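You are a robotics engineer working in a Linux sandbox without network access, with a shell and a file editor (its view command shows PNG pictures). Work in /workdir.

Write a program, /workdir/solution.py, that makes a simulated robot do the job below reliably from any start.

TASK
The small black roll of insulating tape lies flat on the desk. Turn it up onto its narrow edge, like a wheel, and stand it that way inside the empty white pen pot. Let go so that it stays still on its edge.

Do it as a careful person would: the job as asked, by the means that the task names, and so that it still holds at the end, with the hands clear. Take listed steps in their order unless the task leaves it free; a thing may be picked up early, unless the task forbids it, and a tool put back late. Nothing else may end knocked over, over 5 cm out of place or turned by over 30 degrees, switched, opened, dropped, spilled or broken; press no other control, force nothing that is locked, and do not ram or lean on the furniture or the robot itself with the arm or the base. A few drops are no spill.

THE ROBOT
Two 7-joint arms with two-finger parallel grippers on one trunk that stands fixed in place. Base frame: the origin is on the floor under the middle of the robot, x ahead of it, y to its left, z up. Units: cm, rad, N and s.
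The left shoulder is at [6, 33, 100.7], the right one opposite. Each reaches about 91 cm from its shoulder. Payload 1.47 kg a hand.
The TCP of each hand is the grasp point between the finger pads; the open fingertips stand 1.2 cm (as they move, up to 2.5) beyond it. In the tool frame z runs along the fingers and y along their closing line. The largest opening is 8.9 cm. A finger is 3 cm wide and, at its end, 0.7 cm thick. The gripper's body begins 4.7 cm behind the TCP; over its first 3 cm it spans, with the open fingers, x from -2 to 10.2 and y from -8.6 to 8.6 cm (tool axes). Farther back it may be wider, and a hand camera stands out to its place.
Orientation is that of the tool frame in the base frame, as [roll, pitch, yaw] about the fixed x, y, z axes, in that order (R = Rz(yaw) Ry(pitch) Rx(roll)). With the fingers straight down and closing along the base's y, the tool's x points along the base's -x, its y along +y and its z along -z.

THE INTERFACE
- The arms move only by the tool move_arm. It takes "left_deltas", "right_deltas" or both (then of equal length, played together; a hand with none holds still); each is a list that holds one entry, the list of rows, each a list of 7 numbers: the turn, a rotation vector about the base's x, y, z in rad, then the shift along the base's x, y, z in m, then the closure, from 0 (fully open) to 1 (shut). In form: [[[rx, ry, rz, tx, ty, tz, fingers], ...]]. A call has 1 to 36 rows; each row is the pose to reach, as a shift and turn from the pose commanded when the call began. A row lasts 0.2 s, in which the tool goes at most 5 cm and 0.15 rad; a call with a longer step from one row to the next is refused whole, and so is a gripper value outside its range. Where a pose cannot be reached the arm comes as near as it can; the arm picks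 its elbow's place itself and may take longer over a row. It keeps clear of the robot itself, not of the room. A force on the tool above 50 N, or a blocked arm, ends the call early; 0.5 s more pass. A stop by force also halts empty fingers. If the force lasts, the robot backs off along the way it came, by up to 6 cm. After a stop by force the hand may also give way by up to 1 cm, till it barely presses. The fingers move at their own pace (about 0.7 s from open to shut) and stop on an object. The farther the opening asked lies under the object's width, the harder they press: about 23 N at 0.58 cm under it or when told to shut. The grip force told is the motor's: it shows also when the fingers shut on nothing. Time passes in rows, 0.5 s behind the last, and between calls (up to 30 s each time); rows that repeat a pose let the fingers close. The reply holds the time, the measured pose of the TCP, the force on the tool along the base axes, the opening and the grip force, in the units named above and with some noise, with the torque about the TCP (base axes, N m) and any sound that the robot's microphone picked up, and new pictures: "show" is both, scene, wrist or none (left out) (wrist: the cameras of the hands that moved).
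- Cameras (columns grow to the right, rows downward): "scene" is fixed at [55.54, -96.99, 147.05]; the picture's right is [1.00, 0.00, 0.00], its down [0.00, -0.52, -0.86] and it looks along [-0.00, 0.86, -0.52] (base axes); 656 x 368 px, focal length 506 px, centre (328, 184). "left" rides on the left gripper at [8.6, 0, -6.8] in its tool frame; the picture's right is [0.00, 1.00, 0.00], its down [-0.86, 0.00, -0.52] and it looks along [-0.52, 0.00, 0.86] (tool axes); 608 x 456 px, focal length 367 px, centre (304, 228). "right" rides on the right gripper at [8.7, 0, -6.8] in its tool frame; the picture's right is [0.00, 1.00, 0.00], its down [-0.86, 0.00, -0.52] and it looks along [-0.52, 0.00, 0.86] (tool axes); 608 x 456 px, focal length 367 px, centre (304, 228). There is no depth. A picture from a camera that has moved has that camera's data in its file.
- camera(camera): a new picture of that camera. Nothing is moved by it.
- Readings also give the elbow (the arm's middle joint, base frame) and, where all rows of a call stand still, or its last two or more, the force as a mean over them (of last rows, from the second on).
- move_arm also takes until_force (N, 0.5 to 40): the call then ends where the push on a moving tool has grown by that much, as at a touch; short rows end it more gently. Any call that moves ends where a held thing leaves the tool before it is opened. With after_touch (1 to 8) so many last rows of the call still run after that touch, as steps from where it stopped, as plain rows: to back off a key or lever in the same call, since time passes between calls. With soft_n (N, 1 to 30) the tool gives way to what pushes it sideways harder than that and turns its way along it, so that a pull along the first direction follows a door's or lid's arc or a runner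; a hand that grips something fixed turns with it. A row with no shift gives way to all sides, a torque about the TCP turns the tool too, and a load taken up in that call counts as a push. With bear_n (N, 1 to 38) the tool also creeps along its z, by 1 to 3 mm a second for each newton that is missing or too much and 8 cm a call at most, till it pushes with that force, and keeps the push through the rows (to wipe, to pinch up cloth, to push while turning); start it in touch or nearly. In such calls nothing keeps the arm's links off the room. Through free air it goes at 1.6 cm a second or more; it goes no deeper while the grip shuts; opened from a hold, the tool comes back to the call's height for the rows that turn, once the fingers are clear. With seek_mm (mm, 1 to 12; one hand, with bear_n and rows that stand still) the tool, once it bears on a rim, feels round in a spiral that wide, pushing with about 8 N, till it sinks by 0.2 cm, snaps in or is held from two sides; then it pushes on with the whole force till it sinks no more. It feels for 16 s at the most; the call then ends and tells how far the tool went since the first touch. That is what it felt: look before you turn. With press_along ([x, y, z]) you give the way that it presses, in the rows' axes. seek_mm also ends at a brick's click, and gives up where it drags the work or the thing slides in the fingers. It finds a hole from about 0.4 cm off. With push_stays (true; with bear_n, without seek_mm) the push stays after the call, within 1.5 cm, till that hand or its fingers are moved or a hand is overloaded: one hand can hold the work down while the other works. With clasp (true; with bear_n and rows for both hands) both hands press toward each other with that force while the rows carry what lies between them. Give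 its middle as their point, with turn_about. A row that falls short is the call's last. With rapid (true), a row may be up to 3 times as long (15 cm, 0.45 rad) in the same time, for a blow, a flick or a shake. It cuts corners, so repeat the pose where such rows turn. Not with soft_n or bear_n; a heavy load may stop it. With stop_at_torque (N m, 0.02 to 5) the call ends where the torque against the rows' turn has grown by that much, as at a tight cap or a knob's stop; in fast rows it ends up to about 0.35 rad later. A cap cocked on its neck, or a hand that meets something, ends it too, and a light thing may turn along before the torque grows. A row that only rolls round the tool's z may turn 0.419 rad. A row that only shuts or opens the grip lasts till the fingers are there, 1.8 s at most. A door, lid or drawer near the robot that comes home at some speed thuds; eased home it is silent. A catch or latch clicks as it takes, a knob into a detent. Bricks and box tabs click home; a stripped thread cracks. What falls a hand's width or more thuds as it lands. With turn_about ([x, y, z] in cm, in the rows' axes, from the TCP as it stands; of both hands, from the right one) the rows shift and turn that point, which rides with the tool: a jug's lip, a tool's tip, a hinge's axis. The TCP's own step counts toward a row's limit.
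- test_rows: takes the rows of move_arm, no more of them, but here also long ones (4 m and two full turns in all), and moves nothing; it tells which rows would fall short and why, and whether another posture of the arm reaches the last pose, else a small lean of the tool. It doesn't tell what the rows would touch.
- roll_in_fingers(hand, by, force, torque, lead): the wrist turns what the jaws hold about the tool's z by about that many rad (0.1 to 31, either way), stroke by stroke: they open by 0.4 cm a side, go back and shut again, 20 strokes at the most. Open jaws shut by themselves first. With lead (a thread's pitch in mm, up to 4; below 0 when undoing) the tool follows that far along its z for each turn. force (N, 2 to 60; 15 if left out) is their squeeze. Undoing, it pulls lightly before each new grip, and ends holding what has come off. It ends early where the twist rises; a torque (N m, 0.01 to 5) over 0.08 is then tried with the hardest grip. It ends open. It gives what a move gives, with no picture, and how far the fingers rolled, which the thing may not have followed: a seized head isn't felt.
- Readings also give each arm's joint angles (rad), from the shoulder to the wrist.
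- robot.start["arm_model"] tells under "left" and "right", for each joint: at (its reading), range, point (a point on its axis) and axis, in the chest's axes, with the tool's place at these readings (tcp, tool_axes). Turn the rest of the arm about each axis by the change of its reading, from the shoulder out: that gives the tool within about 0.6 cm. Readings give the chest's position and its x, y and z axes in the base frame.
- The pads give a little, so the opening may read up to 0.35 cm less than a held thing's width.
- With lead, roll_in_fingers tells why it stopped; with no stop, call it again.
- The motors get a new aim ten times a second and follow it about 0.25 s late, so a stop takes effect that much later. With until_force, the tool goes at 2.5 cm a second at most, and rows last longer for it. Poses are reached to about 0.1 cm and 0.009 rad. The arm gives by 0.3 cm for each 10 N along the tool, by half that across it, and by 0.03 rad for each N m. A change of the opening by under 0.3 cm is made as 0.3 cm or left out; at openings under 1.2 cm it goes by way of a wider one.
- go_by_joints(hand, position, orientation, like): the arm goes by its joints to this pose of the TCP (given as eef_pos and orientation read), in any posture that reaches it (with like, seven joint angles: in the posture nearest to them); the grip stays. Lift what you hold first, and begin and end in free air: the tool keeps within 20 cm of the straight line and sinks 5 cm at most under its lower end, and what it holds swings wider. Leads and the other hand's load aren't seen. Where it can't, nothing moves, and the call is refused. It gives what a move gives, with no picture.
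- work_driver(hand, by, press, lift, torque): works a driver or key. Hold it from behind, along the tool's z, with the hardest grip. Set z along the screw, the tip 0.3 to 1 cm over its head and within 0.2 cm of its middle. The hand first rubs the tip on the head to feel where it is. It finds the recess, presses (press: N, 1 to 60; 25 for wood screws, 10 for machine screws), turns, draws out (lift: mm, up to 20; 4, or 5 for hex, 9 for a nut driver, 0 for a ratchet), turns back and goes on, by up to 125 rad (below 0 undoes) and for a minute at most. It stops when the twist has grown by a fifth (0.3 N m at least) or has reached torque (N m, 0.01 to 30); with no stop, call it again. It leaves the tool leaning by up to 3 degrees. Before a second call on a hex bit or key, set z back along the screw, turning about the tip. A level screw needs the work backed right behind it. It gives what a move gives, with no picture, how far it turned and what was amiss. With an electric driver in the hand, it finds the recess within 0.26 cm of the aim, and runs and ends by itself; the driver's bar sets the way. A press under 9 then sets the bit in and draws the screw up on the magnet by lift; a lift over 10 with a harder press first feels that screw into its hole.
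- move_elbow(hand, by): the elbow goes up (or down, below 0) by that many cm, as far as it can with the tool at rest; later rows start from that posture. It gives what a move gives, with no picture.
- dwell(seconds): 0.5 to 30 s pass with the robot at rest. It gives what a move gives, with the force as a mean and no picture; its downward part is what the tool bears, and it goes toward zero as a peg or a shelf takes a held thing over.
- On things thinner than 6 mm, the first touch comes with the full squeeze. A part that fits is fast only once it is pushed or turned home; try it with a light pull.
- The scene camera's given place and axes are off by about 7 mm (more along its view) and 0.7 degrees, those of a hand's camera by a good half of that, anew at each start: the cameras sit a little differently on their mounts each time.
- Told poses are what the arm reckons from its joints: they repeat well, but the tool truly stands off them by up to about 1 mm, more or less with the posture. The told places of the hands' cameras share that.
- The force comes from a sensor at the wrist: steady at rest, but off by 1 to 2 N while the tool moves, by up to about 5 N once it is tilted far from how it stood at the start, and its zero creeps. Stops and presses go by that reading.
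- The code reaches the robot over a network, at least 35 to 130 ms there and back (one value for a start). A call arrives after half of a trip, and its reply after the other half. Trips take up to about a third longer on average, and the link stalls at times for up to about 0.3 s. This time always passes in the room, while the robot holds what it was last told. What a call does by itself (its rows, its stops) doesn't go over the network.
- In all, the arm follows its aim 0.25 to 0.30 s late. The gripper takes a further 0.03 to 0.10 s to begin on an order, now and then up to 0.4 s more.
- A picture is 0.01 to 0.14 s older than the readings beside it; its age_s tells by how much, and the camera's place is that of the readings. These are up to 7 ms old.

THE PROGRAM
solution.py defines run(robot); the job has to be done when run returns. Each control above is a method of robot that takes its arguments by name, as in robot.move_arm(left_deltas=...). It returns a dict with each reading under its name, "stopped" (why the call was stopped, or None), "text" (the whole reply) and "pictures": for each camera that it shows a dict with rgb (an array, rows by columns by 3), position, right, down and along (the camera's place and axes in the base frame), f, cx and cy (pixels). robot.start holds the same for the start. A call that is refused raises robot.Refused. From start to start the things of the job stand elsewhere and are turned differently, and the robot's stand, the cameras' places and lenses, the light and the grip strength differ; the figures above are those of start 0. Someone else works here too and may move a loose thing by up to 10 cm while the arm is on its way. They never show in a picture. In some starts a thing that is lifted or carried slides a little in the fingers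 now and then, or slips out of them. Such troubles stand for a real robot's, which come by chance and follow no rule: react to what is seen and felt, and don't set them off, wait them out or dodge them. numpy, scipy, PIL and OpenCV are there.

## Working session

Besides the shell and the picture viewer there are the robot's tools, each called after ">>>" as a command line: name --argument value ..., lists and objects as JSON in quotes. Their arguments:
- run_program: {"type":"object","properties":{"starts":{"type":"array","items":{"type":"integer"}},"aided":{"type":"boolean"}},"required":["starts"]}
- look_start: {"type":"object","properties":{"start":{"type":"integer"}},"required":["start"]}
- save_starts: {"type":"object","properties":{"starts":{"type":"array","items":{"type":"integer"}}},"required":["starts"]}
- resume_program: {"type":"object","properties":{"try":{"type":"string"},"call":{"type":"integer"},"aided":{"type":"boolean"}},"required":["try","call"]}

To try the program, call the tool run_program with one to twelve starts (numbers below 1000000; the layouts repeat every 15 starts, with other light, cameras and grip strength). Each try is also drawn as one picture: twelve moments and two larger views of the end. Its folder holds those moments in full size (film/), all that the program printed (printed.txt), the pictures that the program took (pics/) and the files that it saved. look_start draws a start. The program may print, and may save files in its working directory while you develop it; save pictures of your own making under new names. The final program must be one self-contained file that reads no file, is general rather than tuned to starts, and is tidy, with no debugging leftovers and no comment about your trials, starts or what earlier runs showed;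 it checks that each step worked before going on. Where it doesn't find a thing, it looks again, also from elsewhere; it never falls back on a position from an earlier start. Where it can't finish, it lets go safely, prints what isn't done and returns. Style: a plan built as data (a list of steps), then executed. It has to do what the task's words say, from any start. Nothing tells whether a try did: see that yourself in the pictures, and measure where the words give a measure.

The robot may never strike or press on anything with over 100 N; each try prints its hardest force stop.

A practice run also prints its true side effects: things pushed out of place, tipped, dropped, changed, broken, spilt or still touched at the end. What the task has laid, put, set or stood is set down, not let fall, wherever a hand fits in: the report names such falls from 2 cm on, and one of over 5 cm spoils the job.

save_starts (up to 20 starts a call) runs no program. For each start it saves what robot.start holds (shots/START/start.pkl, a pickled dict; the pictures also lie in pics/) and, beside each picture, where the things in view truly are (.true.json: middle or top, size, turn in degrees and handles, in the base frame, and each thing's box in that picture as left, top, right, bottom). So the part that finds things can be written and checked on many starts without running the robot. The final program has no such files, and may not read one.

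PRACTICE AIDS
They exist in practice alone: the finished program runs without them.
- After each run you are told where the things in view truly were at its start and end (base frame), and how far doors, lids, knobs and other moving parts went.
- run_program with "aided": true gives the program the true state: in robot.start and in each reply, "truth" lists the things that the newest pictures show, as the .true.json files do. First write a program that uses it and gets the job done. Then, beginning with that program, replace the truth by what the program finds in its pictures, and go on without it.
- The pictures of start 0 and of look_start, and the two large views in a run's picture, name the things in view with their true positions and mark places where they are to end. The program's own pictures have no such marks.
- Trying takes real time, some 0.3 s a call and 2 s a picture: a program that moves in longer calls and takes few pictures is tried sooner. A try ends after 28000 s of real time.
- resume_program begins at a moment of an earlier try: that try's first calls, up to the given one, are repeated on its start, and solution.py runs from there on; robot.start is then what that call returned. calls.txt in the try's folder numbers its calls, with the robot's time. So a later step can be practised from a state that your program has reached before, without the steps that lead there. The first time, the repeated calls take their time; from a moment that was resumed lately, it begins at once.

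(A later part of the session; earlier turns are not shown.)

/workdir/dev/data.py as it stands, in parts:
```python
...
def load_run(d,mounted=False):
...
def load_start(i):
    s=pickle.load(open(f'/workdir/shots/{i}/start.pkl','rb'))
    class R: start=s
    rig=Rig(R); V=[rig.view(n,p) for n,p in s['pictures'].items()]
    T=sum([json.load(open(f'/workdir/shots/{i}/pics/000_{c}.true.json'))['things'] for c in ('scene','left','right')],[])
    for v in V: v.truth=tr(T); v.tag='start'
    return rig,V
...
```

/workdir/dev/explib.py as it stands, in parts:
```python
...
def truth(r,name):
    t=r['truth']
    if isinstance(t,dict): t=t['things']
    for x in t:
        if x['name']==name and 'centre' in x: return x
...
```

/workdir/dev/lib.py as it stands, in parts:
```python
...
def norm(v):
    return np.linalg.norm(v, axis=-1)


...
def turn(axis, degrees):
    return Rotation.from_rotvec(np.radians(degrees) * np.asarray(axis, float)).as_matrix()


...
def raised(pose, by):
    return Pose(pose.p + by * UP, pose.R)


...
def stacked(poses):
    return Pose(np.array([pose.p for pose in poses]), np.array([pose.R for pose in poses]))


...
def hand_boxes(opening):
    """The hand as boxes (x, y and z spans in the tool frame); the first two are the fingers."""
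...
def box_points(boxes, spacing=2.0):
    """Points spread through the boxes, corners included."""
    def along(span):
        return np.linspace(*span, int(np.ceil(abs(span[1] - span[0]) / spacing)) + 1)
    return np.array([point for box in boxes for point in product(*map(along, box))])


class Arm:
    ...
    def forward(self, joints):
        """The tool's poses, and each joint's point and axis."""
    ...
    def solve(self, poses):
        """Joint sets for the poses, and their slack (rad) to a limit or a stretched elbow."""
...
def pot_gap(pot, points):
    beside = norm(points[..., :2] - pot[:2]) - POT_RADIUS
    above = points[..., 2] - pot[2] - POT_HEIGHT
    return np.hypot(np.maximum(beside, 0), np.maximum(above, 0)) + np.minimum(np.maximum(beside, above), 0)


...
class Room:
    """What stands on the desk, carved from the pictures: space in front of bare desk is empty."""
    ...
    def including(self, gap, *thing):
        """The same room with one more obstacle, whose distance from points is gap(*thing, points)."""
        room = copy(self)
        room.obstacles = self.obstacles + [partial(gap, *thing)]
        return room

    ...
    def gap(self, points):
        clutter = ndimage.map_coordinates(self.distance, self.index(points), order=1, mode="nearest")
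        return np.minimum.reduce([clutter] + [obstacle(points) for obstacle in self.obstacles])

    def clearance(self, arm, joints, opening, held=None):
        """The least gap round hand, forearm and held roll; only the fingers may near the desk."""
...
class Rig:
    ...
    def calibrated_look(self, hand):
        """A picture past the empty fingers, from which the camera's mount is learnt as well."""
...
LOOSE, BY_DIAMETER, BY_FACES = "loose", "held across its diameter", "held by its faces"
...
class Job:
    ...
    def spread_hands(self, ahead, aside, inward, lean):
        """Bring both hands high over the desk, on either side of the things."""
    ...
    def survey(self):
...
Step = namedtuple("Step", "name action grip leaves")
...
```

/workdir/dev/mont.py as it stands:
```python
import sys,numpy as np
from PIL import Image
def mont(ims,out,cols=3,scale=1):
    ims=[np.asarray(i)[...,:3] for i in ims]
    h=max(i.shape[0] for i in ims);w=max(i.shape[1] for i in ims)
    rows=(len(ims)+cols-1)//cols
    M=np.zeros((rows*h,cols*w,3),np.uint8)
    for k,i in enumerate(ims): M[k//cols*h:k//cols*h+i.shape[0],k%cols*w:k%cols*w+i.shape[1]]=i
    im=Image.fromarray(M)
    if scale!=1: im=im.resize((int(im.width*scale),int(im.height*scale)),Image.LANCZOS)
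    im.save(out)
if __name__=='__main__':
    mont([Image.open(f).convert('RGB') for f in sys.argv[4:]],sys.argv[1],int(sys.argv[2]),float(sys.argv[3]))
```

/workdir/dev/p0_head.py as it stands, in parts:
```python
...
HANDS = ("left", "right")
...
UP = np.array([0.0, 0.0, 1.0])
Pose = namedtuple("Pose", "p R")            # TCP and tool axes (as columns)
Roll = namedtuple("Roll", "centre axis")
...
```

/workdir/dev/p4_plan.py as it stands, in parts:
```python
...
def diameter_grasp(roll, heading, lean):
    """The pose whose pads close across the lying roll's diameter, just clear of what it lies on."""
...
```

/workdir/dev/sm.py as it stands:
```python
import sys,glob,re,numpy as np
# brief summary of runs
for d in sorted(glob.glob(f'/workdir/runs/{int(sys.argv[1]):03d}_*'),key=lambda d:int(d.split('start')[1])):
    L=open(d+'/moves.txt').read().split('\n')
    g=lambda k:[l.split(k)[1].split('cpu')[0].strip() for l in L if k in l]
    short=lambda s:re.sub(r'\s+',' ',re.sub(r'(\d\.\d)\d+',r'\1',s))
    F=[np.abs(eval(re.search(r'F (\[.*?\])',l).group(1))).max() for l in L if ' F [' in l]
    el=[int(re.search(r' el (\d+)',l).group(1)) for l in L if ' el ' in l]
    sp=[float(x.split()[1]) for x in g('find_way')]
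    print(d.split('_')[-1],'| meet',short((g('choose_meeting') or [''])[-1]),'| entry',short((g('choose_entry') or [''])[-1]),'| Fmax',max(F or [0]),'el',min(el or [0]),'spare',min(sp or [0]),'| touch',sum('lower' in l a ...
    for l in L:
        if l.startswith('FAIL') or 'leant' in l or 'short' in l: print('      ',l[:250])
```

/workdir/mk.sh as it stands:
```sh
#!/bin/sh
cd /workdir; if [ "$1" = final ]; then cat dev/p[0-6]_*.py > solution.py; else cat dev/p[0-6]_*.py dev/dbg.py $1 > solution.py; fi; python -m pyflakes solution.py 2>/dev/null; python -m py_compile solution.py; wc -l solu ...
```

>>> run_program --starts '[1,6,9,10,11,13]' --aided true

```text
start 1: the program ran to its end; ended at 231 s after 124 calls; force stops 0; side effects: none; picture: runs/010_start1/film.png
truly, at the start (base frame, cm): insulating tape middle [62.6, -17.7, 76.9], turned 38.0 degrees; pen pot top [62.5, 11.9, 76.4], turned 70.0 degrees; pen pot middle [62.5, 11.9, 80.9], turned 70.0 degrees
truly, at the end (base frame, cm): insulating tape middle [62.7, 11.9, 79.5], turned -20.0 degrees; pen pot top [62.5, 11.9, 76.4], turned 70.0 degrees; pen pot middle [62.5, 11.9, 80.9], turned 70.0 degrees; keyboard number pad zero key middle [77.1, 39.1, 77.8], slid to -0.0 (shut 0.0, open 0.2); keyboard forward arrow key middle [77.0, 42.8, 77.8], slid to -0.0 (shut 0.0, open 0.2); keyboard number pad three key middle [79.0, 36.3, 77.8], slid to -0.0 (shut 0.0, open 0.2); keyboard number pad two key middle [79.0, 38.2, 77.8], slid to -0.0 (shut 0.0, open 0.2); keyboard down arrow key middle [77.0, 44.7, 77.8], slid to -0.0 (shut 0.0, open 0.2); keyboard number pad one key middle [79.0, 40.1, 77.8], slid to -0.0 (shut 0.0, open 0.2); keyboard back arrow key middle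 [77.0, 46.6, 77.8], slid to -0.0 (shut 0.0, open 0.2); keyboard number pad six key middle [80.9, 36.4, 77.8], slid to -0.0 (shut 0.0, open 0.2); keyboard number pad five key middle [80.9, 38.3, 77.8], slid to -0.0 (shut 0.0, open 0.2); keyboard up arrow key middle [78.9, 44.7, 77.8], slid to -0.0 (shut 0.0, open 0.2); keyboard number pad four key middle [80.9, 40.2, 77.8], slid to -0.0 (shut 0.0, open 0.2); keyboard second control key middle [76.9, 49.7, 77.8], slid to -0.0 (shut 0.0, open 0.2); keyboard plus key middle [82.9, 34.5, 77.8], slid to -0.0 (shut 0.0, open 0.2)
truly, parts that move: grey laptop lid turns from 0 (shut) to 100 (open) degrees: -0 at the start, -0 to -0 on the way, -0 at the end; keyboard number pad three key slides from 0 (shut) to 2 (open) mm: -0 at the start, -0 to -0 on the way, -0 at the end; keyboard number pad zero key slides from 0 (shut) to 2 (open) mm: -0 at the start, -0 to -0 on the way, -0 at the end; keyboard number pad two key slides from 0 (shut) to 2 (open) mm: -0 at the start, -0 to -0 on the way, -0 at the end; keyboard number pad six key slides from 0 (shut) to 2 (open) mm: -0 at the start, -0 to -0 on the way, -0 at the end; keyboard plus key slides from 0 (shut) to 2 (open) mm: -0 at the start, -0 to -0 on the way, -0 at the end; keyboard number pad one key slides from 0 (shut) to 2 (open) mm: -0 at the start, -0 to -0 on the way, -0 at the end; keyboard number pad five key slides from 0 (shut) to 2 (open) mm: -0 at the start, -0 to -0 on the way, -0 at the end
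Could not pick the roll up: the right hand was stopped: stopped in row 8 (right hand): the held thing left the tool; the commanded pose is now the measured one.
Could not pick the roll up: the right hand was stopped: stopped in row 9 (right hand): the held thing left the tool; the commanded pose is now the measured one.
Could not make way and look at the pot: the pot is out of sight.
Done: the roll stands on its edge in the pot.

start 6: the program ran to its end; ended at 109 s after 62 calls; force stops 0; side effects: none; picture: runs/010_start6/film.png
truly, at the start (base frame, cm): insulating tape middle [82.8, -3.8, 76.9], turned 29.0 degrees; pen pot top [78.0, 13.6, 76.4], turned -157.0 degrees; pen pot middle [78.0, 13.6, 80.9], turned -157.0 degrees; grey laptop lid middle [97.1, -30.6, 83.5], turned to -0.0 degrees (shut 0.0, open 100.0); grey laptop middle [98.8, -30.7, 82.7], turned -92.0 degrees; laptop stand middle [97.8, -30.6, 80.9], turned -92.0 degrees
truly, at the end (base frame, cm): insulating tape middle [77.6, 13.6, 79.4], turned 180.0 degrees; pen pot middle [78.0, 13.6, 80.9], turned -157.0 degrees; keyboard number pad zero key middle [87.1, 44.1, 77.8], slid to -0.0 (shut 0.0, open 0.2); keyboard number pad three key middle [89.0, 41.3, 77.8], slid to -0.0 (shut 0.0, open 0.2); keyboard forward arrow key middle [87.0, 47.8, 77.8], slid to -0.0 (shut 0.0, open 0.2); keyboard number pad six key middle [90.9, 41.4, 77.8], slid to -0.0 (shut 0.0, open 0.2); keyboard number pad five key middle [90.9, 43.3, 77.8], slid to -0.0 (shut 0.0, open 0.2); keyboard number pad four key middle [90.9, 45.2, 77.8], slid to -0.0 (shut 0.0, open 0.2); keyboard plus key middle [92.9, 39.5, 77.8], slid to -0.0 (shut 0.0, open 0.2); keyboard up arrow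 key middle [88.9, 49.7, 77.8], slid to -0.0 (shut 0.0, open 0.2); keyboard number pad nine key middle [92.8, 41.4, 77.8], slid to -0.0 (shut 0.0, open 0.2); keyboard number pad eight key middle [92.8, 43.3, 77.8], slid to -0.0 (shut 0.0, open 0.2); grey laptop lid middle [97.1, -30.6, 83.5], turned to -0.0 degrees (shut 0.0, open 100.0); keyboard number pad seven key middle [92.8, 45.2, 77.8], slid to -0.0 (shut 0.0, open 0.2); keyboard minus key middle [94.8, 39.5, 77.8], slid to -0.0 (shut 0.0, open 0.2); keyboard second control key middle [86.9, 54.7, 77.8], slid to -0.0 (shut 0.0, open 0.2)
truly, parts that move: grey laptop lid turns from 0 (shut) to 100 (open) degrees: -0 at the start, -0 to -0 on the way, -0 at the end; keyboard number pad three key slides from 0 (shut) to 2 (open) mm: -0 at the start, -0 to -0 on the way, -0 at the end; keyboard number pad zero key slides from 0 (shut) to 2 (open) mm: -0 at the start, -0 to -0 on the way, -0 at the end; keyboard number pad two key slides from 0 (shut) to 2 (open) mm: -0 at the start, -0 to -0 on the way, -0 at the end; keyboard number pad six key slides from 0 (shut) to 2 (open) mm: -0 at the start, -0 to -0 on the way, -0 at the end; keyboard plus key slides from 0 (shut) to 2 (open) mm: -0 at the start, -0 to -0 on the way, -0 at the end; keyboard number pad one key slides from 0 (shut) to 2 (open) mm: -0 at the start, -0 to -0 on the way, -0 at the end; keyboard forward arrow key slides from 0 (shut) to 2 (open) mm: -0 at the start, -0 to -0 on the way, -0 at the end
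Done: the roll stands on its edge in the pot.

start 9: the program ran to its end; ended at 111 s after 62 calls; force stops 0; side effects: none; picture: runs/010_start9/film.png
truly, at the start (base frame, cm): insulating tape middle [78.9, -5.1, 76.9], turned 93.0 degrees; pen pot top [75.2, 5.1, 76.4], turned -22.0 degrees; pen pot middle [75.2, 5.1, 80.9], turned -22.0 degrees
truly, at the end (base frame, cm): insulating tape middle [75.4, 4.9, 79.4], turned 160.0 degrees; pen pot top [75.2, 5.1, 76.4], turned -22.0 degrees; pen pot middle [75.2, 5.1, 80.9], turned -22.0 degrees; fineliner pen middle [92.1, 13.2, 84.7], turned 143.0 degrees; keyboard number pad zero key middle [87.1, 49.1, 77.8], slid to -0.0 (shut 0.0, open 0.2); fineliner pen middle [93.6, 14.3, 85.0], turned 107.0 degrees; fineliner pen middle [91.6, 11.4, 84.4], turned 179.0 degrees; keyboard number pad three key middle [89.0, 46.3, 77.8], slid to -0.0 (shut 0.0, open 0.2); grey laptop lid middle [97.1, -25.6, 83.5], turned to -0.0 degrees (shut 0.0, open 100.0); keyboard number pad two key middle [89.0, 48.2, 77.8], slid to -0.0 (shut 0.0, open 0.2); keyboard number pad six key middle [90.9, 46.4, 77.8], slid to -0.0 (shut 0.0, open 0.2); fineliner pen middle [92.1, 9.7, 84.1], turned -145.0 degrees; keyboard number pad one key middle [89.0, 50.1, 77.8], slid to -0.0 (shut 0.0, open 0.2); keyboard forward arrow key middle [87.0, 52.8, 77.8], slid to -0.0 (shut 0.0, open 0.2); fineliner pen middle [95.4, 14.1, 84.1], turned 71.0 degrees; keyboard number pad five key middle [90.9, 48.3, 77.8], slid to -0.0 (shut 0.0, open 0.2)
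truly, parts that move: grey laptop lid turns from 0 (shut) to 100 (open) degrees: -0 at the start, -0 to -0 on the way, -0 at the end; keyboard number pad zero key slides from 0 (shut) to 2 (open) mm: -0 at the start, -0 to -0 on the way, -0 at the end; keyboard number pad three key slides from 0 (shut) to 2 (open) mm: -0 at the start, -0 to -0 on the way, -0 at the end; keyboard number pad two key slides from 0 (shut) to 2 (open) mm: -0 at the start, -0 to -0 on the way, -0 at the end; keyboard number pad six key slides from 0 (shut) to 2 (open) mm: -0 at the start, -0 to -0 on the way, -0 at the end; keyboard number pad one key slides from 0 (shut) to 2 (open) mm: -0 at the start, -0 to -0 on the way, -0 at the end; keyboard forward arrow key slides from 0 (shut) to 2 (open) mm: -0 at the start, -0 to -0 on the way, -0 at the end; keyboard number pad five key slides from 0 (shut) to 2 (open) mm: -0 at the start, -0 to -0 on the way, -0 at the end
Done: the roll stands on its edge in the pot.

start 10: the program ran to its end; ended at 125 s after 65 calls; force stops 0; side effects: none; picture: runs/010_start10/film.png
truly, at the start (base frame, cm): insulating tape middle [63.9, -10.8, 76.9], turned -39.0 degrees; pen pot top [77.7, 12.8, 76.4], turned 127.0 degrees; pen pot middle [77.7, 12.8, 80.9], turned 127.0 degrees; fineliner pen middle [87.1, 13.2, 84.7], turned 143.0 degrees; fineliner pen middle [86.6, 11.4, 84.4], turned 179.0 degrees; fineliner pen middle [88.6, 14.3, 85.0], turned 107.0 degrees; fineliner pen middle [87.1, 9.7, 84.1], turned -145.0 degrees; fineliner pen middle [88.5, 8.5, 85.0], turned -109.0 degrees; fineliner pen middle [90.4, 14.1, 84.1], turned 71.0 degrees; fineliner pen middle [90.3, 8.6, 84.1], turned -73.0 degrees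; fineliner pen middle [91.9, 13.1, 84.4], turned 35.0 degrees; pen cup middle [89.5, 11.4, 80.7], turned -90.0 degrees; fineliner pen middle [91.9, 9.6, 85.0], turned -37.0 degrees; fineliner pen middle [92.5, 11.3, 84.7], turned -1.0 degrees; headset middle [93.1, 32.9, 78.1], turned -80.0 degrees; keyboard number pad three key middle [84.0, 46.3, 77.8], slid to -0.0 (shut 0.0, open 0.2)
truly, at the end (base frame, cm): insulating tape middle [78.0, 12.9, 79.5], turned -171.0 degrees; pen pot top [77.7, 12.8, 76.4], turned 127.0 degrees; pen pot middle [77.7, 12.8, 80.9], turned 127.0 degrees; grey laptop lid middle [92.1, -25.6, 83.5], turned to -0.0 degrees (shut 0.0, open 100.0); fineliner pen middle [87.1, 13.2, 84.7], turned 143.0 degrees; keyboard number pad three key middle [84.0, 46.3, 77.8], slid to -0.0 (shut 0.0, open 0.2); fineliner pen middle [88.6, 14.3, 85.0], turned 107.0 degrees; keyboard number pad zero key middle [82.1, 49.1, 77.8], slid to -0.0 (shut 0.0, open 0.2); fineliner pen middle [86.6, 11.4, 84.4], turned 179.0 degrees; keyboard number pad two key middle [84.0, 48.2, 77.8], slid to -0.0 (shut 0.0, open 0.2); keyboard number pad six key middle [85.9, 46.4, 77.8], slid to -0.0 (shut 0.0, open 0.2); keyboard number pad one key middle [84.0, 50.1, 77.8], slid to -0.0 (shut 0.0, open 0.2); headset middle [93.1, 32.9, 78.1], turned -80.0 degrees; keyboard plus key middle [87.9, 44.5, 77.8], slid to -0.0 (shut 0.0, open 0.2); keyboard forward arrow key middle [82.0, 52.8, 77.8], slid to -0.0 (shut 0.0, open 0.2); fineliner pen middle [87.1, 9.7, 84.1], turned -145.0 degrees
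truly, parts that move: keyboard number pad three key slides from 0 (shut) to 2 (open) mm: -0 at the start, -0 to -0 on the way, -0 at the end; grey laptop lid turns from 0 (shut) to 100 (open) degrees: -0 at the start, -0 to -0 on the way, -0 at the end; keyboard number pad zero key slides from 0 (shut) to 2 (open) mm: -0 at the start, -0 to -0 on the way, -0 at the end; keyboard number pad six key slides from 0 (shut) to 2 (open) mm: -0 at the start, -0 to -0 on the way, -0 at the end; keyboard plus key slides from 0 (shut) to 2 (open) mm: -0 at the start, -0 to -0 on the way, -0 at the end; keyboard number pad two key slides from 0 (shut) to 2 (open) mm: -0 at the start, -0 to -0 on the way, -0 at the end; keyboard number pad nine key slides from 0 (shut) to 2 (open) mm: -0 at the start, -0 to -0 on the way, -0 at the end; keyboard number pad one key slides from 0 (shut) to 2 (open) mm: -0 at the start, -0 to -0 on the way, -0 at the end
Done: the roll stands on its edge in the pot.

start 11: the program ran to its end; ended at 124 s after 69 calls; force stops 0; side effects: none; picture: runs/010_start11/film.png
truly, at the start (base frame, cm): insulating tape middle [73.8, -7.4, 76.9], turned 99.0 degrees; pen pot top [63.8, 16.6, 76.4], turned 3.0 degrees; pen pot middle [63.8, 16.6, 80.9], turned 3.0 degrees; fineliner pen middle [82.1, 8.2, 84.7], turned 143.0 degrees; fineliner pen middle [81.6, 6.4, 84.4], turned 179.0 degrees; fineliner pen middle [83.6, 9.3, 85.0], turned 107.0 degrees; fineliner pen middle [82.1, 4.7, 84.1], turned -145.0 degrees
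truly, at the end (base frame, cm): insulating tape middle [63.8, 16.9, 79.4], turned 170.0 degrees; pen pot top [63.8, 16.6, 76.4], turned 3.0 degrees; pen pot middle [63.8, 16.6, 80.9], turned 3.0 degrees; keyboard plus key middle [82.9, 39.5, 77.8], slid to -0.0 (shut 0.0, open 0.2); grey laptop lid middle [87.1, -30.6, 83.5], turned to -0.0 degrees (shut 0.0, open 100.0); keyboard minus key middle [84.8, 39.5, 77.8], slid to -0.0 (shut 0.0, open 0.2); headset middle [88.1, 27.9, 78.1], turned -80.0 degrees; fineliner pen middle [82.1, 8.2, 84.7], turned 143.0 degrees; fineliner pen middle [83.6, 9.3, 85.0], turned 107.0 degrees; grey laptop middle [88.8, -30.7, 82.7], turned -92.0 degrees; fineliner pen middle [83.5, 3.5, 85.0], turned -109.0 degrees; fineliner pen middle [82.1, 4.7, 84.1], turned -145.0 degrees; fineliner pen middle [81.6, 6.4, 84.4], turned 179.0 degrees; fineliner pen middle [85.4, 9.1, 84.1], turned 71.0 degrees; laptop stand middle [87.8, -30.6, 80.9], turned -92.0 degrees; fineliner pen middle [85.3, 3.6, 84.1], turned -73.0 degrees
truly, parts that move: keyboard plus key slides from 0 (shut) to 2 (open) mm: -0 at the start, -0 to -0 on the way, -0 at the end; grey laptop lid turns from 0 (shut) to 100 (open) degrees: -0 at the start, -0 to -0 on the way, -0 at the end; keyboard number pad three key slides from 0 (shut) to 2 (open) mm: -0 at the start, -0 to -0 on the way, -0 at the end; keyboard number pad zero key slides from 0 (shut) to 2 (open) mm: -0 at the start, -0 to -0 on the way, -0 at the end; keyboard number pad two key slides from 0 (shut) to 2 (open) mm: -0 at the start, -0 to -0 on the way, -0 at the end; keyboard number pad six key slides from 0 (shut) to 2 (open) mm: -0 at the start, -0 to -0 on the way, -0 at the end; keyboard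 number pad one key slides from 0 (shut) to 2 (open) mm: -0 at the start, -0 to -0 on the way, -0 at the end; keyboard forward arrow key slides from 0 (shut) to 2 (open) mm: -0 at the start, -0 to -0 on the way, -0 at the end
Done: the roll stands on its edge in the pot.

start 13: the program ran to its end; ended at 264 s after 165 calls; force stops 0; side effects: none; picture: runs/010_start13/film.png
truly, at the start (base frame, cm): insulating tape middle [79.4, 1.2, 76.9], turned -127.0 degrees; pen pot top [67.6, 4.8, 76.4], turned -107.0 degrees; pen pot middle [67.6, 4.8, 80.9], turned -107.0 degrees
truly, at the end (base frame, cm): insulating tape middle [79.4, 1.2, 76.9], turned -127.0 degrees; pen pot top [67.6, 4.8, 76.4], turned -107.0 degrees; fineliner pen middle [82.1, 13.2, 84.7], turned 143.0 degrees; fineliner pen middle [81.6, 11.4, 84.4], turned 179.0 degrees; fineliner pen middle [83.6, 14.3, 85.0], turned 107.0 degrees; pen pot middle [67.6, 4.8, 80.9], turned -107.0 degrees; fineliner pen middle [82.1, 9.8, 84.1], turned -145.0 degrees; fineliner pen middle [83.5, 8.6, 85.0], turned -109.0 degrees; fineliner pen middle [85.4, 14.1, 84.1], turned 71.0 degrees; fineliner pen middle [86.9, 13.1, 84.4], turned 35.0 degrees; fineliner pen middle [85.3, 8.7, 84.1], turned -73.0 degrees; fineliner pen middle [86.9, 9.6, 85.0], turned -37.0 degrees; fineliner pen middle [87.5, 11.4, 84.7], turned -1.0 degrees; grey laptop lid middle [87.1, -25.6, 83.5], turned to -0.0 degrees (shut 0.0, open 100.0); pen cup middle [84.5, 11.4, 80.7], turned -90.0 degrees; grey laptop middle [88.8, -25.7, 82.7], turned -92.0 degrees
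truly, parts that move: grey laptop lid turns from 0 (shut) to 100 (open) degrees: -0 at the start, -0 to -0 on the way, -0 at the end
Could not choose the hands: the roll or the pot is out of the hands' reach.
Could not choose the hands: the roll or the pot is out of the hands' reach.
Could not choose the hands: the roll or the pot is out of the hands' reach.
Could not choose the hands: the roll or the pot is out of the hands' reach.
Could not choose the hands: the roll or the pot is out of the hands' reach.
Could not choose the hands: the roll or the pot is out of the hands' reach.
Could not choose the hands: the roll or the pot is out of the hands' reach.
Could not choose the hands: the roll or the pot is out of the hands' reach.
Could not choose the hands: the roll or the pot is out of the hands' reach.
Could not choose the hands: the roll or the pot is out of the hands' reach.
Could not choose the hands: the roll or the pot is out of the hands' reach.
Could not choose the hands: the roll or the pot is out of the hands' reach.
Could not choose the hands: the roll or the pot is out of the hands' reach.
Not done: choose the hands; hover over the roll; pick the roll up; tip the roll toward the other hand; take the roll by its faces; make way and look at the pot; bring the roll upright over the pot; lower the roll to the pot's floor; let go; see that the roll stands still on its edge; take the hands clear.
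```

```bash
cd /workdir; python dev/sm.py 10
```

```text
start1 | meet 6.9 [ 63. -11.5 85.0] head 90 lean 70 | 6.9 [63. -6.9 87.0] head -0 lean -0 | entry 9.6 [62.3 12.0 83.8] head -20 lean 0 | Fmax 3.0 el 118 spare 0.9 | touch 1 | None: ['pot23', 'pot24, 25'] | patch [ 0.4, -0.3]), 6.1, 2.1)
       FAIL Setback('the right hand was stopped: stopped in row 8 (right hand): the held thing left the tool; the commanded pose is now the measured one')
       FAIL Setback('the right hand was stopped: stopped in row 9 (right hand): the held thing left the tool; the commanded pose is now the measured one')
       FAIL Setback('the pot is out of sight')
start6 | meet 6.2 [71.5 -6.2 89.5] head 70 lean 70 | 6.2 [72.8 -0.9 90.5] head 12 lean 17 | entry 8.0 [78.4 13.5 84.5] head 0 lean 24 | Fmax 1.2 el 108 spare 0.5 | touch 1 | None: [] | patch [-0.3 , 0.0]), 5.9, 2.0)
start9 | meet 5.9 [ 71.4 -11.4 94.7] head 70 lean 65 | 5.9 [72.9 -5.9 95.5 ] head 8 lean 15 | entry 8.2 [75.3 4.8 84.2] head -20 lean 21 | Fmax 2.1 el 110 spare 0.5 | touch 1 | None: [] | patch [ 0.3, -0.2]), 6.2, 2.1)
start10 | meet 6.1 [66.3 -5.8 89.3] head 110 lean 49 | 6.1 [65.1 -0.9 90.3] head -8 lean -15 | entry 7.3 [77.9 12.9 84.3] head -170 lean -21 | Fmax 0.6 el 114 spare 0.5 | touch 1 | None: [] | patch [0.4, 0.0]), 6.0, 2.1)
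start11 | meet 6.1 [ 63. -11.4 85.1] head 90 lean 79 | 6.1 [63. -6.2 86.1] head -0 lean -0 | entry 9.6 [63.8 16.9 83.7] head -10 lean 0 | Fmax 2.0 el 113 spare 0.8 | touch 1 | None: ['pot13'] | patch [ 0.1, -0.4 ]), 6.6, 2.1)
start13 | meet  | entry 9.1 [67.6 4.8 84.2 ] head -30 lean 6 | Fmax 2.2 el 126 spare 7.6 | touch 0 | None: ['pot3, 4', 'pot7, 8', 'pot11, 12', 'pot15, 16', 'pot19, 20', 'pot23, 24', 'pot27, 28', 'pot31, 32', 'pot35, 36', 'pot39, 40', 'pot43, 44', 'pot47, 48', 'pot51, 52'] | patch 
       FAIL Setback("the roll or the pot is out of the hands' reach")
       FAIL Setback("the roll or the pot is out of the hands' reach")
       FAIL Setback("the roll or the pot is out of the hands' reach")
       FAIL Setback("the roll or the pot is out of the hands' reach")
       FAIL Setback("the roll or the pot is out of the hands' reach")
       FAIL Setback("the roll or the pot is out of the hands' reach")
       FAIL Setback("the roll or the pot is out of the hands' reach")
       FAIL Setback("the roll or the pot is out of the hands' reach")
       FAIL Setback("the roll or the pot is out of the hands' reach")
       FAIL Setback("the roll or the pot is out of the hands' reach")
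       FAIL Setback("the roll or the pot is out of the hands' reach")
       FAIL Setback("the roll or the pot is out of the hands' reach")
       FAIL Setback("the roll or the pot is out of the hands' reach")
```

```bash
cd /workdir/dev; cat > t4.py <<'E'
from data import *
V=load_run('../runs/010_start13',True); rig,_=load_start(13)
roll=Roll(V[0].truth['roll'],UP); pot=V[0].truth['pot']
def roomimg(room):
    f=room.distance<0; h=(f*np.arange(1,46)).max(2)
    im=cv2.applyColorMap((h*13).astype('u1'),cv2.COLORMAP_VIRIDIS)[::-1,::-1,::-1][20:80,30:110]
    return cv2.resize(im,None,fx=7.6,fy=7.6,interpolation=cv2.INTER_NEAREST)
if __name__=='__main__':
    room=Room(V[:7],76.,[(roll.centre,3.1),(pot,4.08)])
    W=load_run('../runs/010_start1',True)
    mont([V[i].rgb.astype('u1') for i in (3,4,5,6)]+[roomimg(room),V[0].rgb.astype('u1')[:,48:],W[23].rgb.astype('u1'),W[24].rgb.astype('u1')],'../v.png',4,.7)
    r=room.including(pot_gap,pot)
    for h in HANDS:
        arm=rig.arms[h]
        options=list(product(range(-180,180,6),range(-50,61,5)))
        poses=stacked([diameter_grasp(roll,*o) if o[1]>=0 else (lambda g:Pose(g.p,g.R@turn(UP,180)))(diameter_grasp(roll,o[0],-o[1])) for o in options])
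        j,s=arm.solve(poses); j2,s2=arm.solve(raised(poses,7)); j3,s3=arm.solve(raised(poses,14))
        g=r.clearance(arm,j,7.8); gc=room.clearance(arm,j,7.8); g2=r.clearance(arm,j2,7.8)
        ok=np.where(s>0.0)[0]
        for i in ok[np.argsort(-g[ok])][:8]: print(h,options[i],np.round([s[i],s2[i],s3[i],g[i],gc[i],g2[i],j[i,6]],2))
E
python t4.py
```

```text
left (12, -25) [ 0.   -0.04 -1.    0.1   0.45 -0.05 -2.28]
left (12, 25) [ 0.   -0.04 -1.   -0.03 -0.03 -0.45  0.86]
left (12, -30) [ 0.21  0.21  0.1  -0.24  0.37  0.26 -2.15]
left (6, 25) [ 0.12  0.1  -0.14 -0.38 -0.03 -0.09  0.75]
left (12, 30) [ 0.21  0.21  0.1  -0.43 -0.43 -0.24  0.99]
left (18, 30) [ 0.09  0.08 -0.12 -0.45 -0.38 -0.26  1.09]
left (18, -30) [ 0.09  0.08 -0.12 -0.45 -0.09  0.04 -2.05]
left (-66, 30) [ 0.06  0.05 -0.25 -0.5  -0.5  -0.5  -1.1 ]
right (12, -25) [ 0.14  0.13 -0.06  0.1   0.45 -0.05 -2.79]
right (12, 25) [ 0.14  0.13 -0.05 -0.03 -0.03 -0.45  0.35]
right (30, -25) [ 0.05  0.04  0.01 -0.18 -0.18 -0.5   3.  ]
right (36, -25) [ 0.15  0.14 -0.03 -0.18  0.03 -0.5   2.85]
right (12, -30) [ 0.33  0.3   0.27 -0.24  0.37  0.26 -2.71]
right (18, -25) [ 0.1   0.09  0.   -0.3  -0.3  -0.15 -2.95]
right (6, 25) [ 0.09  0.07 -0.25 -0.38 -0.03 -0.09  0.49]
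right (18, 25) [ 0.17  0.16  0.   -0.38 -0.38 -0.48  0.19]
```

View /workdir/v.png

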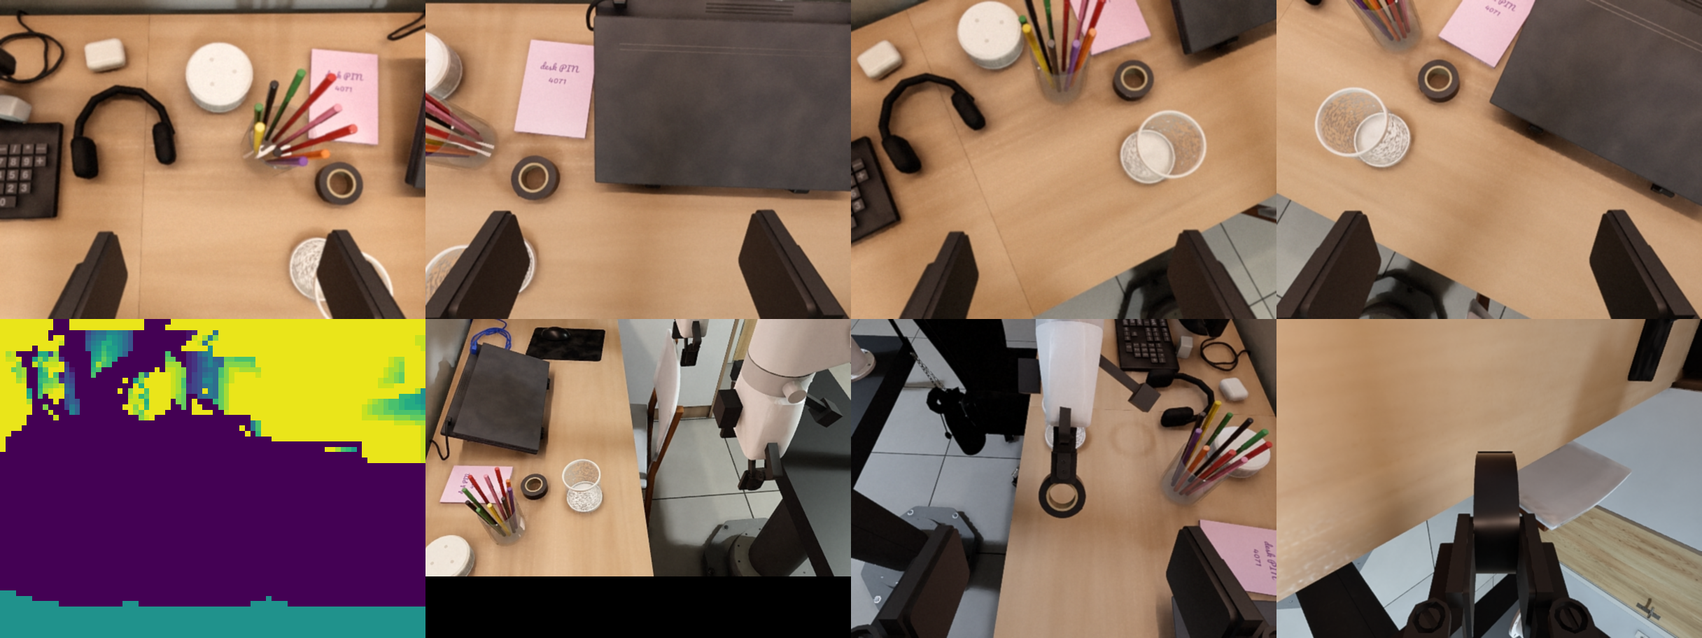

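```bash
cd /workdir/dev; cat > t5.py <<'E'
from t4 import *
room=Room(V[:7],76.,[(roll.centre,3.1),(pot,4.08)])
arm=rig.arms['right']; w=7.2
for o in [(4,25),(8,25),(12,25),(16,25),(8,30),(12,30),(16,30),(20,30),(30,30),(12,35),(20,35),(45,40),(60,45),(75,50)]:
    g=diameter_grasp(roll,*o); out=[]
    for hz in (0,7):
        P=[g.p+hz*UP+box_points([b],1.)@g.R.T for b in hand_boxes(w)]
        gc=[room.gap(p).min() for p in P]; gp=[pot_gap(pot,p).min() for p in P]
        out.append(f"pot {min(gp):.1f} b{np.argmin(gp)} clutter "+' '.join(f"b{k}:{gc[k]:.1f}{np.round(P[k][room.gap(P[k]).argmin()])}" for k in np.argsort(gc)[:2]))
    print(o,arm.solve(g)[1],' | '.join(out))
ims=[]
for z in (3,6,8,11,13,16):
    f=(room.distance[:,:,z]<0)[45:70,52:88][::-1,::-1]; im=cv2.resize(np.dstack([f*255]*3).astype('u1'),None,fx=12,fy=12,interpolation=cv2.INTER_NEAREST)
    cv2.circle(im,(int((17.5-1.2)*12),int((94.5-79.4)*12)),37,(255,0,0),1); cv2.putText(im,str(z),(5,290),0,.8,(0,255,0),2); im[:,0]=128; im[0]=128; ims.append(im)
mont(ims,'../v.png',3,1)
E
python t5.py
```

```text
(4, 25) [0.06] pot -0.7 b10 clutter b12:-0.2[82.  1. 91.] b11:0.2[81.  1. 91.] | pot 4.0 b8 clutter b12:-0.5[83.  2. 94.] b4:0.7[78. -6. 91.]
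(8, 25) [0.11] pot -0.3 b10 clutter b12:-0.1[82.  1. 91.] b11:0.2[82.  1. 91.] | pot 3.7 b8 clutter b12:-0.5[83.  3. 94.] b4:0.3[79. -6. 91.]
(12, 25) [0.14] pot 0.1 b8 clutter b12:-0.3[82.  1. 91.] b11:0.1[82.  1. 91.] | pot 3.5 b8 clutter b12:-0.4[83.  2. 94.] b4:-0.2[79. -6. 91.]
(16, 25) [0.16] pot -0.0 b8 clutter b12:-0.4[82.  1. 91.] b11:-0.1[82.  1. 91.] | pot 3.4 b8 clutter b12:-0.5[83.  2. 94.] b4:-0.3[79. -6. 91.]
(8, 30) [0.31] pot -0.4 b10 clutter b12:-0.4[82.  2. 92.] b6:0.8[78. -7. 83.] | pot 3.3 b8 clutter b12:-0.3[82.  2. 94.] b4:0.7[78. -6. 90.]
(12, 30) [0.34] pot -0.6 b8 clutter b12:-0.5[83.  2. 93.] b6:0.4[79. -7. 83.] | pot 3.1 b8 clutter b12:-0.2[82.  2. 94.] b4:0.4[79. -6. 90.]
(16, 30) [0.35] pot -0.6 b8 clutter b12:-0.5[82.  2. 92.] b6:0.0[79. -8. 83.] | pot 2.9 b8 clutter b12:-0.3[82.  2. 94.] b6:-0.0[79. -6. 91.]
(20, 30) [0.37] pot -0.6 b8 clutter b12:-0.4[82.  2. 92.] b6:-0.2[79. -8. 83.] | pot 2.8 b8 clutter b6:-0.3[79. -6. 92.] b12:-0.3[82.  2. 94.]
(30, 30) [0.37] pot -0.4 b7 clutter b12:-0.5[82.  2. 92.] b6:-0.2[81. -8. 83.] | pot 2.8 b8 clutter b12:-0.2[82.  2. 94.] b6:-0.1[79. -6. 93.]
(12, 35) [0.31] pot -1.2 b8 clutter b12:-0.5[82.  2. 92.] b6:0.5[78. -7. 83.] | pot 2.6 b8 clutter b12:0.3[82. -0. 94.] b4:0.8[78. -6. 90.]
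(20, 35) [0.25] pot -1.2 b8 clutter b12:-0.5[82.  2. 94.] b6:-0.2[79. -8. 83.] | pot 2.3 b8 clutter b6:0.0[79. -6. 91.] b12:0.1[82.  0. 94.]
(45, 40) [0.29] pot -1.4 b7 clutter b6:-0.5[81. -9. 84.] b12:-0.4[83.  2. 93.] | pot 2.0 b3 clutter b6:-0.5[82. -8. 90.] b2:-0.4[83. -3. 88.]
(60, 45) [0.38] pot -0.2 b7 clutter b9:-0.5[ 78. -11.  84.] b8:-0.5[ 79. -10.  84.] | pot 2.0 b5 clutter b9:-0.5[ 78. -11.  91.] b0:-0.5[83. -2. 88.]
(75, 50) [0.12] pot 2.0 b7 clutter b9:-0.5[ 77. -14.  86.] b8:-0.5[80. -9. 82.] | pot 3.1 b5 clutter b2:-0.5[84. -4. 89.] b4:-0.5[84. -4. 88.]
```

View /workdir/v.png

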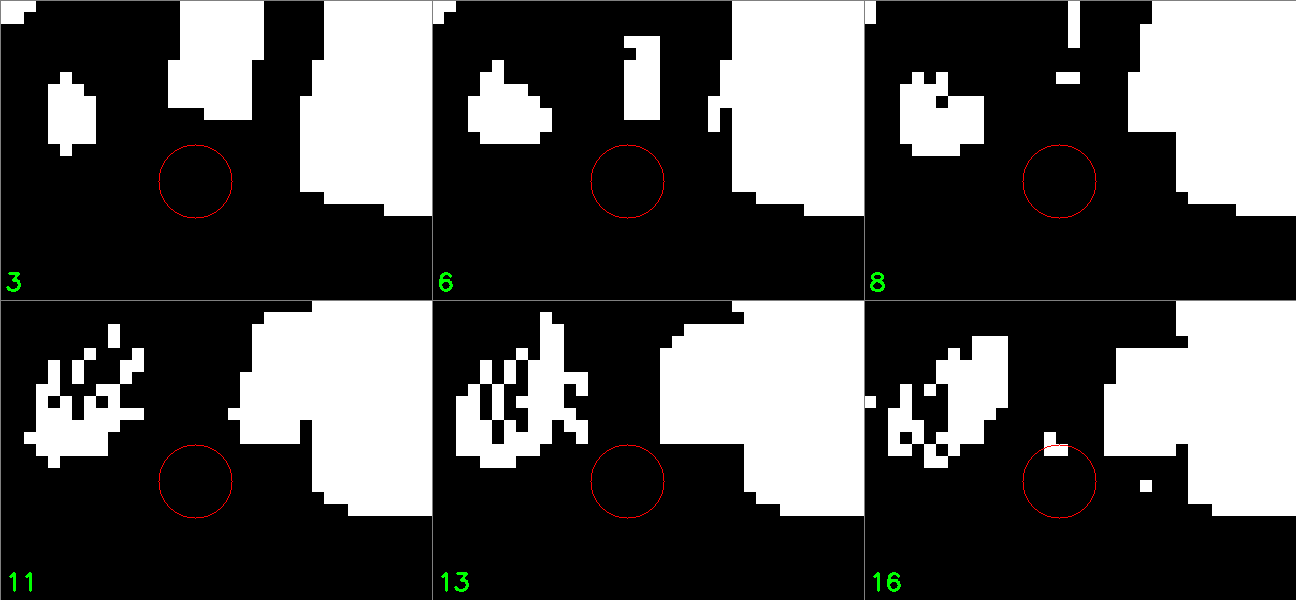

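```bash
cd /workdir/dev; cat > x_look.py <<'E'

def _gather(job):
    job.survey()
    for lo in [(-8, 17, 25, 40),(9, 24, 20, 48),(4, 34, 50, 55),(8,13,0,48),(-12, 30, 30, 55),(-16, 13, 0, 55)]:
        _TAG[0]=str(lo)
        try: job.spread_hands(*lo)
        except Setback as e: print(lo,e); continue
        for h in HANDS: job.rig.calibrated_look(h)
PLAN=[Step('g',_gather,LOOSE,[LOOSE])]
E
../mk.sh dev/x_look.py
```

```text
1376 solution.py
```

>>> run_program --starts '[13,7]' --aided true

```text
start 13: the program ran to its end; ended at 78 s after 50 calls; force stops 0; side effects: none; picture: runs/011_start13/film.png
truly, at the start (base frame, cm): insulating tape middle [79.4, 1.2, 76.9], turned -127.0 degrees; pen pot top [67.6, 4.8, 76.4], turned -107.0 degrees; pen pot middle [67.6, 4.8, 80.9], turned -107.0 degrees
truly, at the end (base frame, cm): insulating tape middle [79.4, 1.2, 76.9], turned -127.0 degrees; pen pot top [67.6, 4.8, 76.4], turned -107.0 degrees; pen pot middle [67.6, 4.8, 80.9], turned -107.0 degrees; fineliner pen middle [81.6, 11.4, 84.4], turned 179.0 degrees; fineliner pen middle [82.1, 13.2, 84.7], turned 143.0 degrees; fineliner pen middle [82.1, 9.8, 84.1], turned -145.0 degrees; fineliner pen middle [83.6, 14.3, 85.0], turned 107.0 degrees; fineliner pen middle [83.5, 8.6, 85.0], turned -109.0 degrees; fineliner pen middle [85.4, 14.1, 84.1], turned 71.0 degrees; fineliner pen middle [85.3, 8.7, 84.1], turned -73.0 degrees; fineliner pen middle [86.9, 13.1, 84.4], turned 35.0 degrees; fineliner pen middle [86.9, 9.6, 85.0], turned -37.0 degrees; fineliner pen middle [87.5, 11.4, 84.7], turned -1.0 degrees; pen cup middle [84.5, 11.4, 80.7], turned -90.0 degrees; grey laptop lid middle [87.1, -25.6, 83.5],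 turned to -0.0 degrees (shut 0.0, open 100.0); grey laptop middle [88.8, -25.7, 82.7], turned -92.0 degrees
truly, parts that move: grey laptop lid turns from 0 (shut) to 100 (open) degrees: -0 at the start, -0 to -0 on the way, -0 at the end; monitor power key slides from 0 (shut) to 2 (open) mm: -0 at the start, -0 to -0 on the way, -0 at the end; keyboard number pad eight key slides from 0 (shut) to 2 (open) mm: -0 at the start, -0 to -0 on the way, -0 at the end; keyboard number pad four key slides from 0 (shut) to 2 (open) mm: -0 at the start, -0 to -0 on the way, -0 at the end; keyboard slash key slides from 0 (shut) to 2 (open) mm: -0 at the start, -0 to -0 on the way, -0 at the end; keyboard number pad seven key slides from 0 (shut) to 2 (open) mm: -0 at the start, -0 to -0 on the way, -0 at the end; keyboard num key slides from 0 (shut) to 2 (open) mm: -0 at the start, -0 to -0 on the way, -0 at the end; keyboard pgdn key slides from 0 (shut) to 2 (open) mm: -0 at the start, -0 to -0 on the way, -0 at the end
Done: the roll stands on its edge in the pot.

start 7: the program ran to its end; ended at 84 s after 53 calls; force stops 0; side effects: none; picture: runs/011_start7/film.png
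truly, at the start (base frame, cm): insulating tape middle [66.1, -0.3, 76.9], turned 174.0 degrees; grey laptop lid middle [87.1, -35.6, 83.5], turned to -0.0 degrees (shut 0.0, open 100.0); pen pot middle [76.7, -10.9, 80.9], turned -166.0 degrees; grey laptop middle [88.8, -35.7, 82.7], turned -92.0 degrees; laptop stand middle [87.8, -35.6, 80.9], turned -92.0 degrees
truly, at the end (base frame, cm): insulating tape middle [66.1, -0.3, 76.9], turned 174.0 degrees; pen pot top [76.7, -10.9, 76.4], turned -166.0 degrees; pen pot middle [76.7, -10.9, 80.9], turned -166.0 degrees; fineliner pen middle [82.1, 3.2, 84.7], turned 143.0 degrees; fineliner pen middle [81.6, 1.4, 84.4], turned 179.0 degrees; fineliner pen middle [83.6, 4.3, 85.0], turned 107.0 degrees; fineliner pen middle [82.1, -0.2, 84.1], turned -145.0 degrees; fineliner pen middle [83.5, -1.4, 85.0], turned -109.0 degrees; fineliner pen middle [85.4, 4.1, 84.1], turned 71.0 degrees; fineliner pen middle [85.3, -1.3, 84.1], turned -73.0 degrees; fineliner pen middle [86.9, 3.1, 84.4], turned 35.0 degrees; fineliner pen middle [86.9, -0.4, 85.0], turned -37.0 degrees; fineliner pen middle [87.5, 1.4, 84.7], turned -1.0 degrees; pen cup middle [84.5, 1.4, 80.7], turned -90.0 degrees; grey laptop lid middle [87.1, -35.6, 83.5], turned to -0.0 degrees (shut 0.0, open 100.0); headset middle [88.1, 23.0, 78.1], turned -80.0 degrees
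truly, parts that move: grey laptop lid turns from 0 (shut) to 100 (open) degrees: -0 at the start, -0 to -0 on the way, -0 at the end; monitor power key slides from 0 (shut) to 2 (open) mm: -0 at the start, -0 to -0 on the way, -0 at the end; keyboard plus key slides from 0 (shut) to 2 (open) mm: -0 at the start, -0 to -0 on the way, -0 at the end; keyboard number pad three key slides from 0 (shut) to 2 (open) mm: -0 at the start, -0 to -0 on the way, -0 at the end; keyboard number pad six key slides from 0 (shut) to 2 (open) mm: -0 at the start, -0 to -0 on the way, -0 at the end; keyboard minus key slides from 0 (shut) to 2 (open) mm: -0 at the start, -0 to -0 on the way, -0 at the end; keyboard number pad nine key slides from 0 (shut) to 2 (open) mm: -0 at the start, -0 to -0 on the way, -0 at the end; keyboard number pad two key slides from 0 (shut) to 2 (open) mm: -0 at the start, -0 to -0 on the way, -0 at the end
Done: the roll stands on its edge in the pot.
```

```bash
cd /workdir/dev; cat > t6.py <<'E'
from data import *
V=load_run('../runs/011_start13',True); rig,_=load_start(13)
roll=Roll(V[0].truth['roll'],UP); pot=V[0].truth['pot']
print([(v.idx,v.tag) for v in V[3::2]])
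ims=[]
for sel in (range(7),[*range(7),9,10],[*range(7),9,10,11,12],range(len(V))):
    room=Room([V[i] for i in sel],76.,[(roll.centre,3.1),(pot,4.08)])
    for z in (6,11,14,17):
        f=(room.distance[:,:,z]<0)[45:70,52:88][::-1,::-1]; im=cv2.resize(np.dstack([f*255]*3).astype('u1'),None,fx=8,fy=8,interpolation=cv2.INTER_NEAREST)
        cv2.circle(im,(int((17.5-1.2)*8),int((94.5-79.4)*8)),25,(255,0,0),1); cv2.putText(im,str(z),(5,190),0,.8,(0,255,0),2); im[:,0]=128; im[0]=128; ims.append(im)
    r=room.including(pot_gap,pot); print(len(sel))
    for h in HANDS:
        arm=rig.arms[h]
        options=list(product(range(-100,100,4),np.arange(20,51,2.5),(0,1)))
        poses=stacked([(lambda g:Pose(g.p+o[2]*1.5*(1-o[1]/55)*turn(UP,o[0])[:,0],g.R))(diameter_grasp(roll,*o[:2])) for o in options])
        j,s=arm.solve(poses); j2,s2=arm.solve(raised(poses,7))
        ok=np.where(np.minimum(s,s2)>0.05)[0]
        g=r.clearance(arm,j,7.2); g2=r.clearance(arm,j2,7.2)
        for i in ok[np.argsort(-np.minimum(g,g2)[ok])][:3]: print('  ',h,np.array(options[i]),np.round([s[i],s2[i],g[i],g2[i],j[i,3]],2))
mont(ims,'../v.png',4,1)
q=np.tile([0,1.,0,0,0,1,0],(12,1)); q[:,3]=np.arange(12)*.1; P=arm.forward(q)[1]; print(norm(P[:,4]-P[:,1]),norm(P[:,5]-P[:,1]))
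E
python t6.py
```

```text
[(3, 'start'), (5, 'start'), (7, '(-8, 17, 25, 40)'), (9, '(9, 24, 20, 48)'), (11, '(4, 34, 50, 55)'), (13, '(8, 13, 0, 48)'), (15, '(-12, 30, 30, 55)'), (17, '(-16, 13, 0, 55)')]
7
   left [ 8.  27.5  1. ] [ 0.1   0.09 -0.19 -0.02  0.75]
   left [ 8. 25.  0.] [ 0.09  0.06 -0.11 -0.22  0.74]
   left [ 8. 30.  1.] [ 0.2   0.21 -0.32 -0.04  0.85]
   right [ 8.  27.5  1. ] [ 0.12  0.12 -0.19 -0.02  0.77]
   right [ 8. 25.  0.] [ 0.11  0.09 -0.11 -0.22  0.76]
   right [20. 30.  1.] [ 0.29  0.31 -0.24 -0.26  0.94]
9
   left [ 8.  27.5  1. ] [ 0.1   0.09 -0.19 -0.02  0.75]
   left [ 8. 25.  0.] [ 0.09  0.06 -0.11 -0.22  0.74]
   left [ 8. 30.  1.] [ 0.2   0.21 -0.32 -0.04  0.85]
   right [ 8.  27.5  1. ] [ 0.12  0.12 -0.19 -0.02  0.77]
   right [ 8. 25.  0.] [ 0.11  0.09 -0.11 -0.22  0.76]
   right [20. 30.  1.] [ 0.29  0.31 -0.24 -0.26  0.94]
11
   left [ 8.  27.5  1. ] [ 0.1   0.09 -0.19  0.05  0.75]
   left [ 8. 25.  0.] [ 0.09  0.06 -0.11 -0.22  0.74]
   left [ 8. 30.  1.] [ 0.2   0.21 -0.32 -0.04  0.85]
   right [ 8.  27.5  1. ] [ 0.12  0.12 -0.19  0.05  0.77]
   right [12.  27.5  1. ] [ 0.15  0.15 -0.15 -0.2   0.8 ]
   right [ 8. 25.  0.] [ 0.11  0.09 -0.11 -0.22  0.76]
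19
   left [12.  27.5  0. ] [0.13 0.11 0.09 1.99 0.78]
   left [ 8. 25.  0.] [ 0.09  0.06 -0.11  2.26  0.74]
   left [ 8.  27.5  1. ] [ 0.1   0.09 -0.19  1.86  0.75]
   right [12. 25.  0.] [0.14 0.13 0.34 2.01 0.79]
   right [32.  27.5  1. ] [0.18 0.18 0.18 1.95 0.83]
   right [16. 25.  0.] [0.16 0.15 0.17 1.83 0.81]
[63.59 64.15 64.55 64.8  64.88 64.8  64.55 64.15 63.59 62.87 62.   60.97] [63.59 64.15 64.55 64.8  64.88 64.8  64.55 64.15 63.59 62.87 62.   60.97]
```

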